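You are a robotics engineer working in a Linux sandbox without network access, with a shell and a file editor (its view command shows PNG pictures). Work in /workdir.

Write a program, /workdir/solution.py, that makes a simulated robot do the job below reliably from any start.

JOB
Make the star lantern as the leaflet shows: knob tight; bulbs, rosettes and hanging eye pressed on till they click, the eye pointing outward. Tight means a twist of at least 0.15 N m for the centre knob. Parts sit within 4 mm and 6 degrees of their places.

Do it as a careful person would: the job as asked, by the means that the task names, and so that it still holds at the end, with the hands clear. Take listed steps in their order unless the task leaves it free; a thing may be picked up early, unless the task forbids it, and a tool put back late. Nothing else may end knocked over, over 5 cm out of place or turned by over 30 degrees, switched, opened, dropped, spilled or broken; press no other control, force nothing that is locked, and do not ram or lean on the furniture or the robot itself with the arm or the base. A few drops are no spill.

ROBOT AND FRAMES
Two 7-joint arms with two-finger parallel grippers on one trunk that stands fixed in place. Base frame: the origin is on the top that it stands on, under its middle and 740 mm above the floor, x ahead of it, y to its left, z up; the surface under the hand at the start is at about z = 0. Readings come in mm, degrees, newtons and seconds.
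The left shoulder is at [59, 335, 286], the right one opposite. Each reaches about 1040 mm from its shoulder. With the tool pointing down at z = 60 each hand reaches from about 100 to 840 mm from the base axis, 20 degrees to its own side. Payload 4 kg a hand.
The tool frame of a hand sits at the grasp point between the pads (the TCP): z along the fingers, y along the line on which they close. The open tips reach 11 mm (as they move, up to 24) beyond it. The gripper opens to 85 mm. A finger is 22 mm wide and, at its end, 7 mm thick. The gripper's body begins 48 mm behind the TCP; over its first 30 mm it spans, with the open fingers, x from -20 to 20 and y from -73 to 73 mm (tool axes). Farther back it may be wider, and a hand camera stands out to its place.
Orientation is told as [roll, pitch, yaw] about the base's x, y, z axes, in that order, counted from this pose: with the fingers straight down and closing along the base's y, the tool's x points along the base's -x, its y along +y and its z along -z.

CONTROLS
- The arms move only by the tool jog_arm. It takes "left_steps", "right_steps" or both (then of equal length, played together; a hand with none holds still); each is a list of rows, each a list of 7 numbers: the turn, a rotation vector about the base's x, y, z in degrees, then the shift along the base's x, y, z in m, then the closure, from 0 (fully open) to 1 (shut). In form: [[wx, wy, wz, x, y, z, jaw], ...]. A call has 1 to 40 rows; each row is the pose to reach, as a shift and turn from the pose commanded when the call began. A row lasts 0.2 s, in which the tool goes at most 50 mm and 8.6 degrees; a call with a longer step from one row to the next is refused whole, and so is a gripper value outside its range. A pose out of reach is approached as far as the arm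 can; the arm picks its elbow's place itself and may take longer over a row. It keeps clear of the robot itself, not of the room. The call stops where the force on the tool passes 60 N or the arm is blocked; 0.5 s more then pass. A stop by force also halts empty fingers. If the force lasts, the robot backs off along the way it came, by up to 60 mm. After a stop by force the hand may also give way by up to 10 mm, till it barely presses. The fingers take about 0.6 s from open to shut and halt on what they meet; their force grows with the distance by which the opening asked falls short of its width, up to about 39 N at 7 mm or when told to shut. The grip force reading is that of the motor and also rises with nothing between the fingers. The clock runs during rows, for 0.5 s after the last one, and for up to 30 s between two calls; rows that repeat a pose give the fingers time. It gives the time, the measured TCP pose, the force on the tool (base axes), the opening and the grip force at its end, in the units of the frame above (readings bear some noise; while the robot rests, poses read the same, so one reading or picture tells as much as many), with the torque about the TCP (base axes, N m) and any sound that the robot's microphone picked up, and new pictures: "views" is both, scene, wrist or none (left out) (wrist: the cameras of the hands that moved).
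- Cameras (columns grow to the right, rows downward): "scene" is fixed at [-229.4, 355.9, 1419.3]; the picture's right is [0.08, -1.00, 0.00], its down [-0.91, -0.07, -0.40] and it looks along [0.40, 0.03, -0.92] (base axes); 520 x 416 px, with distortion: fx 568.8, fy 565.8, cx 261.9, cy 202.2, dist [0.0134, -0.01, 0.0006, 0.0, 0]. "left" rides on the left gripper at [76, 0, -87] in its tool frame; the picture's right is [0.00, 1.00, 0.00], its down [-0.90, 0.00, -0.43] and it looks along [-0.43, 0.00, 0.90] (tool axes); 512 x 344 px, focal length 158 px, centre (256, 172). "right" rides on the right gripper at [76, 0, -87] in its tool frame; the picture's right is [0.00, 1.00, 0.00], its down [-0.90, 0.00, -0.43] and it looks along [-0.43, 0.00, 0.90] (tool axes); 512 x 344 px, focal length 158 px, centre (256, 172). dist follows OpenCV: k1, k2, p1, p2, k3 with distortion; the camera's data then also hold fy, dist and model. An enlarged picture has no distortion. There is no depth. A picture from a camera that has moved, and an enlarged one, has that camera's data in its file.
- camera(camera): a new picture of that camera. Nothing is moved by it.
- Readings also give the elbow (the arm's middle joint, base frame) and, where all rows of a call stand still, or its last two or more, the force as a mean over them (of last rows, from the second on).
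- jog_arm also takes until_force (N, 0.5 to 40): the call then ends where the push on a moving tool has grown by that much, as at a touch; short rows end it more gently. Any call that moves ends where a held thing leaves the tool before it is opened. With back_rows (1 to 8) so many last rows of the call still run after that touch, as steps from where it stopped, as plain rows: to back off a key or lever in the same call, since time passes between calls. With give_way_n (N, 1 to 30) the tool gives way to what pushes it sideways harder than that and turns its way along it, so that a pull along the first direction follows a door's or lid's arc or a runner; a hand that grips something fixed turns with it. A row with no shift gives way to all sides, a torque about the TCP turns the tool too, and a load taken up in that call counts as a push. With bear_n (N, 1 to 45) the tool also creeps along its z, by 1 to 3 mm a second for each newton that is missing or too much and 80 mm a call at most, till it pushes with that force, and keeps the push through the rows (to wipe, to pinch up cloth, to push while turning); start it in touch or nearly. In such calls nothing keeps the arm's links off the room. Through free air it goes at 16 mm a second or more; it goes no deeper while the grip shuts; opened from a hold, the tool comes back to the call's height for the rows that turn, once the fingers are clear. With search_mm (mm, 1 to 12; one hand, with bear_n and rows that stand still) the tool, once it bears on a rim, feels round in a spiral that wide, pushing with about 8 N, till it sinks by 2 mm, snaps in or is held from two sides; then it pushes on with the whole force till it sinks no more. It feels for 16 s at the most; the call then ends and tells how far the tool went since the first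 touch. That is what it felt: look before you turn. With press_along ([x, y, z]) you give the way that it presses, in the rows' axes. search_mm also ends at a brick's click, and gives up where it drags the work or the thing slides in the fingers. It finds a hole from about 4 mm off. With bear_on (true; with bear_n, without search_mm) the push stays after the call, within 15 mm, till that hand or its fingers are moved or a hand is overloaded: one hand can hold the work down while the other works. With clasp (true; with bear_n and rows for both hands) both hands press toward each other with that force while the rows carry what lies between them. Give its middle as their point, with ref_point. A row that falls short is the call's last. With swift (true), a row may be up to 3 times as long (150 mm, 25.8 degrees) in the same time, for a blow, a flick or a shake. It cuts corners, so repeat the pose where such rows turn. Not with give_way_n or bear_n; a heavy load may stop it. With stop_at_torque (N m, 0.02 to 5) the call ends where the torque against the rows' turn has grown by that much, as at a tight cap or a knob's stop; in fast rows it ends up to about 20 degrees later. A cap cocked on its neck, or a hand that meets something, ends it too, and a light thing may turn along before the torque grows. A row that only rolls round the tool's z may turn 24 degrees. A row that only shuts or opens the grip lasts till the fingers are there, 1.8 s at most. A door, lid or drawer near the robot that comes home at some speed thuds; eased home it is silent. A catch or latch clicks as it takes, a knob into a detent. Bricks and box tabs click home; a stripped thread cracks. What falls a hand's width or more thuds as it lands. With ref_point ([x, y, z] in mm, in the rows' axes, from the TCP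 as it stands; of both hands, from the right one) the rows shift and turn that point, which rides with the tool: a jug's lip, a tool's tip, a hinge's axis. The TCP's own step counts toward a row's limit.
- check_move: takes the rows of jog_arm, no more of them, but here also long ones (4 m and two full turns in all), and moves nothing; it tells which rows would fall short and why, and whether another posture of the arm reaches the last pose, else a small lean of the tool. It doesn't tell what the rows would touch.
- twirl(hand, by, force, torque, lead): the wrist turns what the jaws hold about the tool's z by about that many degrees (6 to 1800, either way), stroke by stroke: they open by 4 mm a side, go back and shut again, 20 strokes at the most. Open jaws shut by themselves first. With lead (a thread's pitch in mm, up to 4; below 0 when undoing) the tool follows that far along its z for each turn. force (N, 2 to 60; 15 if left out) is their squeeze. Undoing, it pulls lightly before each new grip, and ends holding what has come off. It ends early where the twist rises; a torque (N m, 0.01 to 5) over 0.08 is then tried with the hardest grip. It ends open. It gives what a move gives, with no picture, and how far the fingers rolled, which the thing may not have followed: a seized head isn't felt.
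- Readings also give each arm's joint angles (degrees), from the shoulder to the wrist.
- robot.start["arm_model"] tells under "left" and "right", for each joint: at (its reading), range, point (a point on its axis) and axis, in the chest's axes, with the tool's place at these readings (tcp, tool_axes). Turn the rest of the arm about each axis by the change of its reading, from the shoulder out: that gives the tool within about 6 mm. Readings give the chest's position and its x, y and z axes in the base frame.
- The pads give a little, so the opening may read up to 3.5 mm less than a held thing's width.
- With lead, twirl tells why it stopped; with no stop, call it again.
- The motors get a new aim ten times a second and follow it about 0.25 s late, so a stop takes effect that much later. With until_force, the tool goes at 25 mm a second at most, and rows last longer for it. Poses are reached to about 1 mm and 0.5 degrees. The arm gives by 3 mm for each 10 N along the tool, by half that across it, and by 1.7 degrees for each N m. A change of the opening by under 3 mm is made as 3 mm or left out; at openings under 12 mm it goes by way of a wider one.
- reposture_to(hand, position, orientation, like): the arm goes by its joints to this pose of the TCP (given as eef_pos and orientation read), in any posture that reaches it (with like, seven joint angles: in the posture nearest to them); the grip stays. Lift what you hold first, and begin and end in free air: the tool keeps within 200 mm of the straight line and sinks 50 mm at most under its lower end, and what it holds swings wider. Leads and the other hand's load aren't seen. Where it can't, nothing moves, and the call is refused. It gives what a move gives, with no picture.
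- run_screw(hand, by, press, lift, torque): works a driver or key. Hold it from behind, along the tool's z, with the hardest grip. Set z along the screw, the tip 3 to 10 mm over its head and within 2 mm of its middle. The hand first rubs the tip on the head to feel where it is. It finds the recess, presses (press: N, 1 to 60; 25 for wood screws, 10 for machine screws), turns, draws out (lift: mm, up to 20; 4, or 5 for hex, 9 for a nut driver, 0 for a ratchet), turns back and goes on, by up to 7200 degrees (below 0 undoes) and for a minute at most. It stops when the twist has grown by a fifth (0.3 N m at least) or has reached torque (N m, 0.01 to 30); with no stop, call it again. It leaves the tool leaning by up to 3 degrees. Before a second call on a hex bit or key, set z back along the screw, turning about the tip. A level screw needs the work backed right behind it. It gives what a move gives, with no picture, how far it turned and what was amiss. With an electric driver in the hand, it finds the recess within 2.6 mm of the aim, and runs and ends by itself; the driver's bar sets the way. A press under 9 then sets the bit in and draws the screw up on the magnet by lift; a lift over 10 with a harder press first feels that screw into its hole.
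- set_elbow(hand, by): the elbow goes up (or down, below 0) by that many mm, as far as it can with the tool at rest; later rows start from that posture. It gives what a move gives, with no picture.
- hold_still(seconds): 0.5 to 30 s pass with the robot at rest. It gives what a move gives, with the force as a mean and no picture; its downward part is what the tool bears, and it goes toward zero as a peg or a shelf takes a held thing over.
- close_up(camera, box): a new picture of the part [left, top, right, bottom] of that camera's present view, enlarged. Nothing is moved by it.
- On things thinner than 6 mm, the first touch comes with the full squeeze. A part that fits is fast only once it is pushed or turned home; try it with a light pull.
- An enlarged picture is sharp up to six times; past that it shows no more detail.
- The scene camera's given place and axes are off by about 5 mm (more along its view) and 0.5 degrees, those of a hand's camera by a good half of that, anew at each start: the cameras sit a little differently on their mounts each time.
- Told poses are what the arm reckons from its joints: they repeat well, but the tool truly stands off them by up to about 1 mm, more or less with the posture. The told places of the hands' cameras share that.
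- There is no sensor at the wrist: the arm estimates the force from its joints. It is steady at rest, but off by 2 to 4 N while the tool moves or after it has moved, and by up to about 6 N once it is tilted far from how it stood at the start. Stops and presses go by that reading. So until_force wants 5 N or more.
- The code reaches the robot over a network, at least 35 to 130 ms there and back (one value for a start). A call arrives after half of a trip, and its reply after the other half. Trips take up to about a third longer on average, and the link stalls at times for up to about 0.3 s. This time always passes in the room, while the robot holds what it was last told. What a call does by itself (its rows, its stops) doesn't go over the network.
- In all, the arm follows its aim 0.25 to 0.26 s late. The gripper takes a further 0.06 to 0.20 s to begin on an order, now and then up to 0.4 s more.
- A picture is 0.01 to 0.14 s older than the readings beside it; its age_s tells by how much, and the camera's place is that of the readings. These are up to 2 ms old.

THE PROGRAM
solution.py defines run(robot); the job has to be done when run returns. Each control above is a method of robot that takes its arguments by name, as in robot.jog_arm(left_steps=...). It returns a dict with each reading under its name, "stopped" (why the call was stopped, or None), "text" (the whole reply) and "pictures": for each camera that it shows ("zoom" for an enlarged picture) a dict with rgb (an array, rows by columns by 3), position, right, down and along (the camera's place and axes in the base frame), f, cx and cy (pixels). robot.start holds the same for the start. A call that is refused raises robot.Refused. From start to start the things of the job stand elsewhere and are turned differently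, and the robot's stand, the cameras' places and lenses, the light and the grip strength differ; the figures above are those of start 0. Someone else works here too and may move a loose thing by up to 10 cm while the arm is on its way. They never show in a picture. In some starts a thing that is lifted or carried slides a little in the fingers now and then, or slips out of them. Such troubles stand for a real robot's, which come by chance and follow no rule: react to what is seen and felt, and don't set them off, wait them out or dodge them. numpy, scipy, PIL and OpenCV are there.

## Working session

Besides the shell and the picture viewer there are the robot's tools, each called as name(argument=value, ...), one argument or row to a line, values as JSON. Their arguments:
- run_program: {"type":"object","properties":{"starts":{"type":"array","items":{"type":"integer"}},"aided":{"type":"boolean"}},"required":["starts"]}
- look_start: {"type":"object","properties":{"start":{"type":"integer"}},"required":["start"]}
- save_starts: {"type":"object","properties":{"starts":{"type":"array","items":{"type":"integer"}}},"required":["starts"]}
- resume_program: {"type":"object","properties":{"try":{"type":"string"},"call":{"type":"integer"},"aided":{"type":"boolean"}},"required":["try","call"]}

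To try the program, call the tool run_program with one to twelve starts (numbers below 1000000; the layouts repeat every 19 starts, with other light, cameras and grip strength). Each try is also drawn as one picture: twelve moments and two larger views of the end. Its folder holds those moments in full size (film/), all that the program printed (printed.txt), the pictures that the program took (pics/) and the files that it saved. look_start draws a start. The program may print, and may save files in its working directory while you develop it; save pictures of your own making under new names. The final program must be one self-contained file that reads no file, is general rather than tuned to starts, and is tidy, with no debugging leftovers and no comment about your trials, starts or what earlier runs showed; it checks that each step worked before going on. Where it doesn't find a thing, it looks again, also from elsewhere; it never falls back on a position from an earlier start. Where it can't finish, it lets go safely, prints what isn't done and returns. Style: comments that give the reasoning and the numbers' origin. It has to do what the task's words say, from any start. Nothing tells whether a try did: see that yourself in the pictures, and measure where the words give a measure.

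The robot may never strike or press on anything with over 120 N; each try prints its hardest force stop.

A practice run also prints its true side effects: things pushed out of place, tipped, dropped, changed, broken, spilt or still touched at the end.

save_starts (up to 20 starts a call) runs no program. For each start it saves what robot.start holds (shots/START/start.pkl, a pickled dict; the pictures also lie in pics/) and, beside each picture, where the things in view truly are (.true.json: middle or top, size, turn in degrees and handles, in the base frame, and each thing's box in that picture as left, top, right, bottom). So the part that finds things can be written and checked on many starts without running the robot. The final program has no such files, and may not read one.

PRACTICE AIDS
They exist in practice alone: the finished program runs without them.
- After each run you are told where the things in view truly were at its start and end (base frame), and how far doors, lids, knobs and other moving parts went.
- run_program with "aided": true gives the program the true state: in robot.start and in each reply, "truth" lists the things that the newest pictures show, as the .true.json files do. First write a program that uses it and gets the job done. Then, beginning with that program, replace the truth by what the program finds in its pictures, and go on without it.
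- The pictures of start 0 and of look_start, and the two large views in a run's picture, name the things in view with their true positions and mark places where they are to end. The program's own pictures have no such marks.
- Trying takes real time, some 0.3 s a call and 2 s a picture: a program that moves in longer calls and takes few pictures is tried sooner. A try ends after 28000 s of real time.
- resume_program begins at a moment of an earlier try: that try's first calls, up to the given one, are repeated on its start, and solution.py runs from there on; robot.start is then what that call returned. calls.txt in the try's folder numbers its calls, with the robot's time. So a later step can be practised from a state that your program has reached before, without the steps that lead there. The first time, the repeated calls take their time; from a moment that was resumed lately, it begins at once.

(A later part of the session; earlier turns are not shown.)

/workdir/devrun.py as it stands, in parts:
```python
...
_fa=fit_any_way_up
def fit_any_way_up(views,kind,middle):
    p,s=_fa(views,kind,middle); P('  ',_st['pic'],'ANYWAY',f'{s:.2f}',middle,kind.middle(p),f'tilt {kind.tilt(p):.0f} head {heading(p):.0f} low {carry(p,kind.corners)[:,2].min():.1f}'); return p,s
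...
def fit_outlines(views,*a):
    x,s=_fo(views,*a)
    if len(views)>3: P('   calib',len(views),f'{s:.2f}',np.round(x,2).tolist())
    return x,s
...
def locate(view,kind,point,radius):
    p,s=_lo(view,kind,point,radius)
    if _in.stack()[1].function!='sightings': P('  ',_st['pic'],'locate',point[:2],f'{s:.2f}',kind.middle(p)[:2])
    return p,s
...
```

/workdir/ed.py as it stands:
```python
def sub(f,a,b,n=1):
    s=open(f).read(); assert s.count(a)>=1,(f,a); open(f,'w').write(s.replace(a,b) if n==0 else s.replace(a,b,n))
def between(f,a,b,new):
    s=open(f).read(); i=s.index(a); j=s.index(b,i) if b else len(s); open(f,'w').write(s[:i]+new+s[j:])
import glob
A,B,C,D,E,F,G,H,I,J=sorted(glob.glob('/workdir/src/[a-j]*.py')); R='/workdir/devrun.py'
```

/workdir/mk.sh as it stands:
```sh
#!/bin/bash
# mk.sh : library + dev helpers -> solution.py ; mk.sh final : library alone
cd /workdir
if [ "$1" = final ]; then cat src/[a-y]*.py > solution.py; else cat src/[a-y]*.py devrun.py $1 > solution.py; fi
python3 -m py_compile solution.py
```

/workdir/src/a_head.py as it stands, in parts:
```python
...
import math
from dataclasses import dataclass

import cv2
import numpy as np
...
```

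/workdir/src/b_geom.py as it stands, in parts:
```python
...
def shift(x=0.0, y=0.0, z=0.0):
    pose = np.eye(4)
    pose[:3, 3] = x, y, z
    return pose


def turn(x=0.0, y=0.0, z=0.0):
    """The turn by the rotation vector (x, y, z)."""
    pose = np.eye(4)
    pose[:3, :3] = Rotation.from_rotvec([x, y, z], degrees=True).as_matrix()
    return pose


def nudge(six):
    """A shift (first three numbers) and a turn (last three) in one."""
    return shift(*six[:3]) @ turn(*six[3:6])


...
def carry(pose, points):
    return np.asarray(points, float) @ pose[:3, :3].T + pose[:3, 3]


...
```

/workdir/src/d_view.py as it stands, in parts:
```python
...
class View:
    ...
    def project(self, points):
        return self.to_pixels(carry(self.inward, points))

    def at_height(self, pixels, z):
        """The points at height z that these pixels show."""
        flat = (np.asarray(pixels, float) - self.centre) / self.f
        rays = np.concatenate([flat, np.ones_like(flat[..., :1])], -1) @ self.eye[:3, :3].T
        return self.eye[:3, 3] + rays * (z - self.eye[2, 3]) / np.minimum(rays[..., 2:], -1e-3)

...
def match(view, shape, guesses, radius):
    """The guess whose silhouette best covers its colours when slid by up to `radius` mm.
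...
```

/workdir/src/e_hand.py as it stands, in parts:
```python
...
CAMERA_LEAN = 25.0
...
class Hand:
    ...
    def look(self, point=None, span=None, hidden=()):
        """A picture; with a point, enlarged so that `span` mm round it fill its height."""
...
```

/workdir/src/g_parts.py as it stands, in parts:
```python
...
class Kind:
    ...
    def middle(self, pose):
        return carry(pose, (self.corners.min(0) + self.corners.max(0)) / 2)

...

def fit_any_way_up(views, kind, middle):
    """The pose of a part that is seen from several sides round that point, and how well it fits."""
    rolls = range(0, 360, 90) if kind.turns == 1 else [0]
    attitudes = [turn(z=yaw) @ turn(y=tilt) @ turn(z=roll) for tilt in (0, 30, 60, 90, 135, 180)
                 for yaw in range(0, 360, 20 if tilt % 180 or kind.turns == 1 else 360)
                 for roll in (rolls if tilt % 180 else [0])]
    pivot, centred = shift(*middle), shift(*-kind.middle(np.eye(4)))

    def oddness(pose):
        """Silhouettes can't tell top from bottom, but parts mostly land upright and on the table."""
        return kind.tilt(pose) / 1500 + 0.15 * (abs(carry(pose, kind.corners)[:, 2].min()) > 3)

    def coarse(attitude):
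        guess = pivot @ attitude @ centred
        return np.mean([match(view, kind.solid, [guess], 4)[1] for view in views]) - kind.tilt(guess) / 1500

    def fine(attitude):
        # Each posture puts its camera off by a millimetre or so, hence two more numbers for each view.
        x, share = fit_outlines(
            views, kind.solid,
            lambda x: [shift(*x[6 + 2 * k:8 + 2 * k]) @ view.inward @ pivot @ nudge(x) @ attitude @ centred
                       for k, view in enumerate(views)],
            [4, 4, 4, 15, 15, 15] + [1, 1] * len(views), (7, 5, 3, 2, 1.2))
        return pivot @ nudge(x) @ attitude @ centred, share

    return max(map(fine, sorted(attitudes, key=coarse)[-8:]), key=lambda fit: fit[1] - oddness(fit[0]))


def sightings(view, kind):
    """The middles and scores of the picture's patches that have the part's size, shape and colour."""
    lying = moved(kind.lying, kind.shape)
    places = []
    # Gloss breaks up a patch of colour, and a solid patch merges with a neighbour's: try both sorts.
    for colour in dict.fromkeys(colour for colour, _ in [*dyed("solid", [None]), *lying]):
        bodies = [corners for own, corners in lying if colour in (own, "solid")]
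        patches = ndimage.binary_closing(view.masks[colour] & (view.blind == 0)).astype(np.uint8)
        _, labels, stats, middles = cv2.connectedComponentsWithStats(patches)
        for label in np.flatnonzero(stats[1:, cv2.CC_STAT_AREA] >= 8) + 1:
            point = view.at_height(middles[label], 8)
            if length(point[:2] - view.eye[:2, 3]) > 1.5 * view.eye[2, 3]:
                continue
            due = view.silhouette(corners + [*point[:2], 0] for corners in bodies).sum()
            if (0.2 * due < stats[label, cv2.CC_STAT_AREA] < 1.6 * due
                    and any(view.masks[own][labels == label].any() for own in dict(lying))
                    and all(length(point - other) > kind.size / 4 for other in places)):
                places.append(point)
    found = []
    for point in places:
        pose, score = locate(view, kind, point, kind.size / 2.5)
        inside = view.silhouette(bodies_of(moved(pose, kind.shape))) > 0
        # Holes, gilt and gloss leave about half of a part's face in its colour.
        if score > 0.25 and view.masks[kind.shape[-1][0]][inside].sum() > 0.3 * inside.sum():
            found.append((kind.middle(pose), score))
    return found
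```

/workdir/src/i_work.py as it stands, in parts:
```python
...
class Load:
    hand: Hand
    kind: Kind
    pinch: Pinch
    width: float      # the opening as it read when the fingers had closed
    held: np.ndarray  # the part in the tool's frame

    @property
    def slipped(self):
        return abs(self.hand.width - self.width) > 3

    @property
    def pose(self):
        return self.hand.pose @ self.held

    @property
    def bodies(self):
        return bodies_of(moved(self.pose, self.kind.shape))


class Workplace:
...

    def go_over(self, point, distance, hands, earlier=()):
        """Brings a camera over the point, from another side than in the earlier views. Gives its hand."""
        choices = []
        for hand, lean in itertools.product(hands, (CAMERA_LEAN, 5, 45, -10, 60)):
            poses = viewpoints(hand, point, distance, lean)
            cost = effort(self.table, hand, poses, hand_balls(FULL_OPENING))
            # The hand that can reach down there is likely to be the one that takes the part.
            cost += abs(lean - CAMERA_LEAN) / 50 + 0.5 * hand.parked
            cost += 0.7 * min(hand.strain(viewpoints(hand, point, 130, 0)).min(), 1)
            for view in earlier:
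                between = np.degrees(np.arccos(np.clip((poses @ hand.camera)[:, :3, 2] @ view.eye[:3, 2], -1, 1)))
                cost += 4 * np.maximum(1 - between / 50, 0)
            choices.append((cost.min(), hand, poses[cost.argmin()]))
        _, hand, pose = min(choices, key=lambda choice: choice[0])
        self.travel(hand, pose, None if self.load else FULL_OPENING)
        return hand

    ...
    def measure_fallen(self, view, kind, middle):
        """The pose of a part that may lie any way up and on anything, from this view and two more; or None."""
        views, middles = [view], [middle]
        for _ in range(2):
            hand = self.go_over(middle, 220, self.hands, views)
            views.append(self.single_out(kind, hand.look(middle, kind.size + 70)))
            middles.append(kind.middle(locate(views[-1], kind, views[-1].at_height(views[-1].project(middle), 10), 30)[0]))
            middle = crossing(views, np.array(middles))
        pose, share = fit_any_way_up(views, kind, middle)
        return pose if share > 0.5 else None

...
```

```bash
cd /workdir; python3 - <<'E'
from ed import *
between(G,'def fit_any_way_up','def sightings(','''def fit_any_way_up(views, kind, middle):
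    """The pose of a part that is seen from several sides round that point, and the share that fits."""
    pivot, centred = shift(*middle), shift(*-kind.middle(np.eye(4)))

    def cover(attitude):
        return sum(match(view, kind.solid, [pivot @ attitude @ centred], 4)[1] for view in views)

    def fit(attitude):
        # Each posture puts its camera off by a millimetre or so, hence two more numbers for each view.
        x, share = fit_outlines(
            views, kind.solid,
            lambda x: [shift(*x[6 + 2 * k:8 + 2 * k]) @ view.inward @ pivot @ nudge(x) @ attitude @ centred
                       for k, view in enumerate(views)],
            [4, 4, 4, 15, 15, 15] + [1, 1] * len(views), (7, 5, 3, 2, 1.2))
        return pivot @ nudge(x) @ attitude @ centred, share

    def merit(pose, share):
        """Outlines hardly tell top from bottom, but parts mostly land upright, and on the table."""
        return share - kind.tilt(pose) / 3000 - 0.12 * (abs(carry(pose, kind.corners)[:, 2].min() - 0.5) > 3)

    fits = []
    for tilt in (0, 30, 60, 90, 135, 180):
        yaws = range(0, 360, 20) if tilt % 180 or kind.turns == 1 else [0]
        rolls = range(0, 360, 90) if tilt % 180 and kind.turns == 1 else [0]
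        attitudes = [turn(z=yaw) @ turn(y=tilt) @ turn(z=roll) for yaw in yaws for roll in rolls]
        fits += map(fit, sorted(attitudes, key=cover)[-2:])
    return max(fits, key=lambda found: merit(*found))


''')
sub(I,'''    def go_over(self, point, distance, hands, earlier=()):
        """Brings a camera over the point, from another side than in the earlier views. Gives its hand."""''','''    def go_over(self, point, distance, hands, earlier=(), angle=30):
        """Brings a camera over the point, if possible at that angle to the earlier views. Gives its hand."""''')
sub(I,'(CAMERA_LEAN, 5, 45, -10, 60)','(CAMERA_LEAN, 5, 45, -10, 60, -25)')
sub(I,'1 - between / 50','1 - between / angle')
sub(I,'self.go_over(middle, 220, self.hands, views)','self.go_over(middle, 220, self.hands, views, 50)')
sub(I,'''            middles.append(kind.middle(locate(views[-1], kind, views[-1].at_height(views[-1].project(middle), 10), 30)[0]))
''','''            behind = views[-1].at_height(views[-1].project(middle), 10)
            middles.append(kind.middle(locate(views[-1], kind, behind, 40)[0]))
''')
sub(I,'hand.look(middle, kind.size + 70)))\n            behind','hand.look(middle, kind.size + 80)))\n            behind')
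sub(A,'from dataclasses import dataclass\n','from dataclasses import dataclass\nfrom functools import cached_property\n')
sub(G,'''    @property
    def corners''','''    @cached_property
    def corners''')
E
./mk.sh; time timeout 550 python3 mock.py 2 4 4:20,60,30,12,100 5:-50,-100,0,90,0 10:-250,-100,0,170,0 11:100,-300,0,180,0 12:120,-260,0,180,0 13:-100,10,0,90,0 17:0,-250,0,165,0 2>&1 | tail -12; grep "calib\|SAY\|END\|MOCK [dr]\|ANYWAY\|RESCUE\|way\|reach" mk/log.txt | cut -c1-170
```

```text
   calib 6 0.98 [-0.26, -0.22, 0.22, 0.13, -0.31, 0.88, -0.01, -0.04, -0.01]
   calib 6 0.98 [-0.16, 0.09, -0.04, -0.24, -0.1, 0.91, 0.04, 0.04, 0.0]
   MOCK dropped [ 301.7 -182.7    8.4] tilt 0.0 head 52
   SAY c147 bulb: it slipped in the fingers
   p0165 ANYWAY 0.92 [ 301.9 -182.5    7.9] [ 301.7 -182.7    8.3] tilt 0 head 141 low -0.1
   way c165 z 102 intr 1.04 str 0.08 [ 238. -183.  102.] [ 300. -185.   58.]
   MOCK released tilt 0 low -2.8
   p0195 ANYWAY 0.94 [579.7 -80.9   8.6] [579.8 -80.7   8.6] tilt 0 head -33 low 0.2
   p0235 ANYWAY 0.89 [ 386.4 -508.5    8.2] [ 386.7 -509.     8.3] tilt 0 head 175 low -0.2
   p0290 ANYWAY 0.94 [ 552.7 -604.2    8.3] [ 552.2 -603.9    8.4] tilt 0 head -5 low -0.1
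   p0325 ANYWAY 1.00 [ 505.7 -426.2    8. ] [ 505.7 -426.6    8.4] tilt 0 head -97 low -0.0
   p0373 ANYWAY 1.00 [ 293.4 -437.3    8.1] [ 293.5 -437.     8.4] tilt 0 head 51 low -0.0
   MOCK dropped [  99.4 -192.8    9.8] tilt 170.0000000000001 head -128
   SAY c412 flower: it slipped in the fingers
   way c427 z 113 intr 5.00 str 0.04 [ 154. -226.  101.] [  35. -193.  113.]
   way c427 z 113 intr 5.00 str 0.04 [ 154. -226.  101.] [  35. -193.  113.]
   way c427 z 113 intr 5.00 str 0.04 [ 154. -226.  101.] [  35. -193.  113.]
   reach False left [  35. -193.  113.] lean 25 dev 77 [ 72.  60.   0.  51. -16.  88. -39.]
   p0436 ANYWAY 1.00 [  98.  -193.3   16.6] [  98.2 -194.3   19.7] tilt 10 head -164 low 6.6
   plan 0.20 left RESCUE0 [ 220. -280.] tilt 0 | lean 10 str 0.08 intr 0.00 | lean 20 str 0.04 intr 0.00
   way c436 z 113 intr 1.73 str 0.08 [  35. -193.  113.] [  99. -194.   74.]
   MOCK released tilt 180 low -12.7
   way c470 z 142 intr 2.83 str 0.08 [ 202. -306.  120.] [ 186. -261.  142.]
   way c470 z 142 intr 2.60 str 0.08 [ 202. -306.  120.] [ 186. -261.  142.]
   way c470 z 142 intr 2.83 str 0.08 [ 202. -306.  120.] [ 186. -261.  142.]
   reach False left [ 186. -261.  142.] lean 10 dev 84 [77. 53.  0. 58. -1. 64. 13.]
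   p0479 ANYWAY 1.00 [ 221.1 -281.7   42.9] [ 225.7 -280.2   38.4] tilt 90 head -178 low 0.9
   plan 0.54 right RESCUE0 [ 580. -400.] tilt 0 | lean 55 str 0.00 intr 0.00 | lean 35 str 0.02 intr 0.00
   MOCK released tilt 0 low -6.4
   p0513 ANYWAY 1.00 [ 580.  -400.2    6.4] [ 580.6 -399.9    7.5] tilt 0 head -6 low 0.7
   MOCK dropped [ 455.4 -381.3    9.5] tilt 180.0 head -128
   SAY c554 knob: it slipped in the fingers
   p0570 ANYWAY 0.79 [ 455.  -381.5   14. ] [ 455.6 -381.5    9.8] tilt 179 head 179 low 0.3
   plan 4.01 right RESCUE0 [ 580.  -313.1] tilt 80 | lean 44 str 0.08 intr 0.00 | lean 55 str 0.10 intr 0.00
   MOCK released tilt 81 low -4.3
   p0602 ANYWAY 1.00 [ 580.4 -306.1   16.5] [ 580.3 -303.8   13.8] tilt 91 head -63 low 0.3
   plan 0.54 left RESCUE0 [ 540. -400.] tilt 0 | lean 46 str 0.06 intr 0.00 | lean 45 str 0.02 intr 0.64
   MOCK released tilt 1 low -4.5
   p0640 ANYWAY 1.00 [ 540.  -400.1    9.3] [ 540.3 -400.1    9.9] tilt 1 head 2 low 0.2
   MOCK dropped [ 474.  -340.7   11. ] tilt 180.0 head -128
   SAY c710 rosette: it slipped in the fingers
   p0725 ANYWAY 0.64 [ 464.7 -345.9    8. ] [ 464.9 -351.6   10.9] tilt 1 head -1 low -0.5
   p0773 ANYWAY 1.00 [ 443.2 -520.2   10.6] [ 443.7 -520.    11.7] tilt 1 head 1 low 0.4
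   MOCK dropped [251.5 -69.8  19.2] tilt 89.99999999999999 head 52
   SAY c785 rosette: it slipped in the fingers
   p0801 ANYWAY 1.00 [249.9 -72.6  21.9] [251.7 -69.6  19.7] tilt 89 head -25 low 0.6
   plan 1.29 left RESCUE0 [ 258.6 -317.6] tilt 20 | lean 15 str 0.05 intr 0.01 | lean 55 str 0.00 intr 0.00
   MOCK released tilt 20 low -3.4
   p0837 ANYWAY 1.00 [ 260.4 -320.7   10.7] [ 260.4 -320.3   11.8] tilt 1 head -0 low 0.5
   p0875 ANYWAY 1.00 [ 370.5 -655.1   10.6] [ 371.  -655.2   11.7] tilt 1 head 0 low 0.5
   p0924 ANYWAY 1.00 [ 368.8 -373.6   10.7] [ 369.2 -373.9   11.6] tilt 1 head -0 low 0.3
   p1015 ANYWAY 1.00 [ 474.  -341.1   17.9] [ 474.4 -341.2   12. ] tilt 180 head 178 low 1.0
   plan 3.76 left RESCUE0 [ 456.1 -353.2] tilt 80 | lean 45 str 0.05 intr 0.00 | lean 55 str 0.00 intr 0.00
   MOCK released tilt 79 low -5.6
   p1056 ANYWAY 1.00 [ 460.8 -348.2   24.2] [ 463.2 -345.7   20. ] tilt 89 head -27 low 0.9
   plan 0.66 right RESCUE0 [ 460. -360.] tilt 0 | lean 44 str 0.01 intr 0.00 | lean 45 str 0.13 intr 0.20
   MOCK released tilt 3 low -6.0
   p1086 ANYWAY 1.00 [ 459.8 -359.5   10.7] [ 460.1 -359.9   11.6] tilt 1 head 0 low 0.4
   MOCK dropped [ 347.6 -342.6    6.1] tilt 165.0 head -128
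   SAY c1145 eye: it slipped in the fingers
   p1162 ANYWAY 1.00 [ 347.3 -343.5   10.2] [ 347.9 -343.     6.6] tilt 165 head -128 low 0.5
   plan 3.44 left RESCUE0 [ 322.3 -309.8] tilt 60 | lean 60 str 0.08 intr 0.21 | lean 45 str 0.04 intr 0.00
   MOCK released tilt 61 low -2.8
   p1198 ANYWAY 0.99 [ 333.7 -316.     6.7] [ 333.3 -315.9    7.3] tilt 0 head -30 low 0.0
END 18 c1223 t780 frame [346.2 -84.8] 1.9 cpu 98
real	1m38.950s
user	1m36.379s
sys	0m1.328s
```

```bash
cd /workdir && cat mk.sh && cat devrun.py && wc -l src/* && ls runs 2>/dev/null | tail -5; ls
```

```text
#!/bin/bash
# mk.sh : library + dev helpers -> solution.py ; mk.sh final : library alone
cd /workdir
if [ "$1" = final ]; then cat src/[a-y]*.py > solution.py; else cat src/[a-y]*.py devrun.py $1 > solution.py; fi
python3 -m py_compile solution.py


# ---- dev only ----
import pickle as _pk, time as _tm
_lg=open('log.txt','w')
np.set_printoptions(precision=1,suppress=True,linewidth=200)
def P(*a): _lg.write(' '.join(map(str,a))+'\n'); _lg.flush()
_st={'n':0,'job':None,'pic':''}
def print(*a): P('   SAY',f"c{_st['n']}",*a)
class Spy:
    def __init__(s,r): s.r=r; s.start=r.start; s.Refused=r.Refused; s.last=r.start
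    def __getattr__(s,name):
        f=getattr(s.r,name)
        def g(**k):
            try: out=f(**k)
            except s.Refused as e: P('   REFUSED',name,k.get('hand'),np.round(k.get('position',0)),np.round(k.get('like',0)),str(e)[:100]); raise
            _st['n']+=1
            for c,p in (out.get('pictures') or {}).items():
                nm=_st['pic']=f"p{_st['n']:04d}"; j=_st['job']
                q={a:b for a,b in p.items()}; q['rgb']=cv2.imencode('.png',p['rgb'])[1]
                q['reply']={a:b for a,b in s.last.items() if a not in('pictures','truth','arm_model')}; q['side']=k['camera']; q['truth']=out.get('truth')
                if j and j.load and q['truth']:
                    m=j.load.kind.middle(j.load.pose); tr=q['truth']['things'] if isinstance(q['truth'],dict) else q['truth']
                    t=min(tr,key=lambda t:length(t['centre']-m),default=None)
                    if t and length(t['centre']-m)<30: _st['tr']=f" true {t['centre']-m}"
                if j:
                    h=j.hands[k['camera']=='right']; q.update(mount=h.mount,gains=h.gains,frame=j.frame,mounted=[(a.name,b) for a,b in j.mounted],load=j.load and (j.load.kind.name,j.load.held))
                _pk.dump(q,open(nm+'.pkl','wb'))
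            if name=='check_move' and 'fall short' in out['text']: P('   short:',out['text'][:230])
            if 'left_eef_pos' in out:
                s.last=out; sd=k.get('hand') or ('left' if 'left_steps' in k else 'right')
                opt={a:b for a,b in k.items() if not a.endswith('_steps') and a not in('press_along','hand','position','orientation','like')}
                ex=[l for l in out['text'].split('\n') if l and not l.startswith(('time_s','left_','right_','chest ','stopped')) and 'joints allow' not in l]
                if name=='reposture_to': ex.append('REPOS')
                if name=='reposture_to' and np.abs(np.array(out[sd+'_joint angles'])-k['like']).max()>40: ex.append(f"like {np.round(k['like'])} got {np.round(out[sd+'_joint angles'])}")
                if (opt or out['stopped'] or ex) and not (opt=={'until_force':8} and not out['stopped'] and not ex):
                    j=_st['job']; h=''
                    if j and j.load and _st.get('seat') is not None:
                        j.load.hand.note(out); h=(inverse(j.frame@_st['seat'])@j.load.pose)[:3,3]
                    P(f"   c{_st['n']} t{out['time_s']:.0f}",name[:5],opt,h,'F',out[sd+'_force'],'Mz',out[sd+'_moment'][2],'w',out[sd+'_gripper_width'],out[sd+'_finger_force'],(out['stopped'] or '')[:130].replace('stopped in ','').replace('the force on the tool changed by as much as was asked; the commanded pose now lies on the row','touch').split("'s lin")[0],ex or '')
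            return out
        return g
def six(a,b):
    d=inverse(a)@b; return np.r_[d[:3,3],rotation_vector(d)]
import inspect as _in
_fp=fit_pose
def fit_pose(view,shape,guess,pivot,spread,reaches):
    p,s=_fp(view,shape,guess,pivot,spread,reaches); d=inverse(pivot)@p@inverse(guess)@pivot
    if _in.stack()[1].function=='fit': _st['share']=max(s,_st.get('share',0) if _st.get('sp')==_st['pic'] else 0); _st['sp']=_st['pic']; return p,s
    P('  ',_st['pic'],_in.stack()[1].function,f'{s:.2f}',np.r_[d[:3,3],rotation_vector(d)],_st.pop('tr','')); return p,s
_ff=Workplace.fit_frame
def _fit_frame(s,view):
    a=levelled(s.frame); ok=_ff(s,view); P('  ',_st['pic'],'fit_frame',ok,f"{_st['share']:.2f}",six(a,s.frame),_st.pop('tr','')); return ok
Workplace.fit_frame=_fit_frame
_fa=fit_any_way_up
def fit_any_way_up(views,kind,middle):
    p,s=_fa(views,kind,middle); P('  ',_st['pic'],'ANYWAY',f'{s:.2f}',middle,kind.middle(p),f'tilt {kind.tilt(p):.0f} head {heading(p):.0f} low {carry(p,kind.corners)[:,2].min():.1f}'); return p,s
_rp=rescue_plan
def rescue_plan(table,hands,kind,pose):
    p=_rp(table,hands,kind,pose); h=p.hand; b=hand_balls(p.pinch.width+SPREAD)
    f=lambda T:f'lean {lean_of(T):.0f} str {h.strain(T):.2f} intr {table.intrusion(T,b):.2f}'
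    P(f'   plan {p.cost:.2f}',h.side,f'RESCUE{kind.pinches.index(p.pinch)} {p.goal[:2,3]} tilt {kind.tilt(p.goal):.0f}','|',f(p.start@p.grip),'|',f(p.goal@p.grip)); return p
_re=Workplace.reach
def _reach(s,hand,goal,opening=None):
    t=s.robot.last['time_s']; ok=_re(s,hand,goal,opening); q=hand.postures(goal)[0]; dev=np.abs(q-hand.joints).max(1).min()
    if not ok or dev>45: P('   reach',ok,hand.side,goal[:3,3].round(),f'lean {lean_of(goal):.0f} dev {dev:.0f}',hand.joints.round())
    return ok
Workplace.reach=_reach
_wo=way_over
def way_over(table,hand,goal,joints,balls):
    w=_wo(table,hand,goal,joints,balls); i=table.intrusion(w,balls).max()
    if i>.6 or (_st['job'].load and w[:,2,3].max()>150): P(f"   way c{_st['n']} z {w[:,2,3].max():.0f} intr {i:.2f} str {hand.strain(w).max():.2f}",hand.aim[:3,3].round(),goal[:3,3].round())
    return w
_fo=fit_outlines
def fit_outlines(views,*a):
    x,s=_fo(views,*a)
    if len(views)>3: P('   calib',len(views),f'{s:.2f}',np.round(x,2).tolist())
    return x,s
_lo=locate
def locate(view,kind,point,radius):
    p,s=_lo(view,kind,point,radius)
    if _in.stack()[1].function!='sightings': P('  ',_st['pic'],'locate',point[:2],f'{s:.2f}',kind.middle(p)[:2])
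    return p,s
_cp=choose_plan
def choose_plan(table,hands,kind,pose,seat):
    p=_cp(table,hands,kind,pose,seat); h=p.hand; b=hand_balls(p.pinch.width+SPREAD)
    f=lambda T:f'lean {lean_of(T):.0f} str {h.strain(T):.2f} intr {table.intrusion(T,b):.2f}'
    P(f'   plan {p.cost:.2f}',h.side,'direct' if p.direct else f'RELAY{kind.pinches.index(p.pinch)} {p.goal[:2,3]}','|',f(p.start@p.grip),'|',f(p.goal@p.grip)); return p
_mo=Job.mount
def _mount(s,kind,seat):
    if _st['n']>1300: raise SystemExit
    _st['seat']=None; P(f"== {len(s.mounted)} {kind.name} c{_st['n']} t{s.robot.last['time_s']:.0f} frame",s.frame[:2,3],f'{heading(s.frame):.1f}')
    _pk.dump(dict(frame=s.frame,mounted=[(KINDS.index(k),q) for k,q in s.mounted],loose=[s.loose[k] for k in KINDS],hands=[(h.mount,h.gains,h.parked,h.jaw,h.aim) for h in s.hands],table=(np.packbits(s.table.bare),np.packbits(s.table.foreign),cv2.imencode('.png',s.table.tall.astype(np.uint16))[1])),open(f"state{_st['n']}.pk",'wb'))
    return _mo(s,kind,seat)
Job.mount=_mount
_ins=Job.insert
def _insert(s,seat): _st['seat']=seat; return _ins(s,seat)
Job.insert=_insert
_run=run
def run(robot):
    import os
    global Job
    spy=Spy(robot); J=Job
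    if 'arm_model' not in robot.start:
        d,n=open('/workdir/resume.txt').read().split(); now=robot.start
        spy.start=_pk.load(open(f"/workdir/shots/{int(d.split('start')[1])%19}/start.pkl",'rb')); spy.last=now; _st['n']=int(n)
        q=_pk.load(open(f'/workdir/runs/{d}/state{n}.pk','rb')); j=J(spy); _st['job']=j
        j.frame=q['frame']; j.mounted=[(KINDS[k],p) for k,p in q['mounted']]; j.loose=dict(zip(KINDS,q['loose']))
        for h,v in zip(j.hands,q['hands']): h.note(now); h.mount,h.gains,h.parked,h.jaw,h.aim=v
        t=j.table; t.bare,t.foreign=(np.unpackbits(b)[:t.bare.size].reshape(t.bare.shape)>0 for b in q['table'][:2]); t.tall=cv2.imdecode(q['table'][2],-1).astype(float); j.restack()
        j.prepare=lambda:None
    else:
        j=J(spy); _st['job']=j
    Job=lambda r:j
    try: _run(spy)
    except SystemExit: pass
    finally: P('END',len(j.mounted),f"c{_st['n']} t{spy.last['time_s']:.0f}",'frame',j.frame[:2,3],f'{heading(j.frame):.1f}','cpu',round(_tm.process_time()))
   24 src/a_head.py
   72 src/b_geom.py
   97 src/c_shapes.py
  318 src/d_view.py
  204 src/e_hand.py
  118 src/f_table.py
  170 src/g_parts.py
  137 src/h_plan.py
  315 src/i_work.py
  270 src/j_job.py
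 1725 total
017_start6
017_start7
017_start8
017_start9
018_start7
__pycache__
_snip.py
dev.py
devrun.py
ed.py
ex6.py
ex7.py
mk
mk.sh
mock.py
mont.py
old
p
pics
ref.pk
runs
shots
solution.py
src
start0
t1.py
t2.py
t3.py
t4.py
t5.py
t6.py
t7.py
v
```

```bash
cd /workdir && sed -i "s/_st\['n'\]>1300/_st['n']>1800/" devrun.py && ./mk.sh
```

```text
(no output)
```

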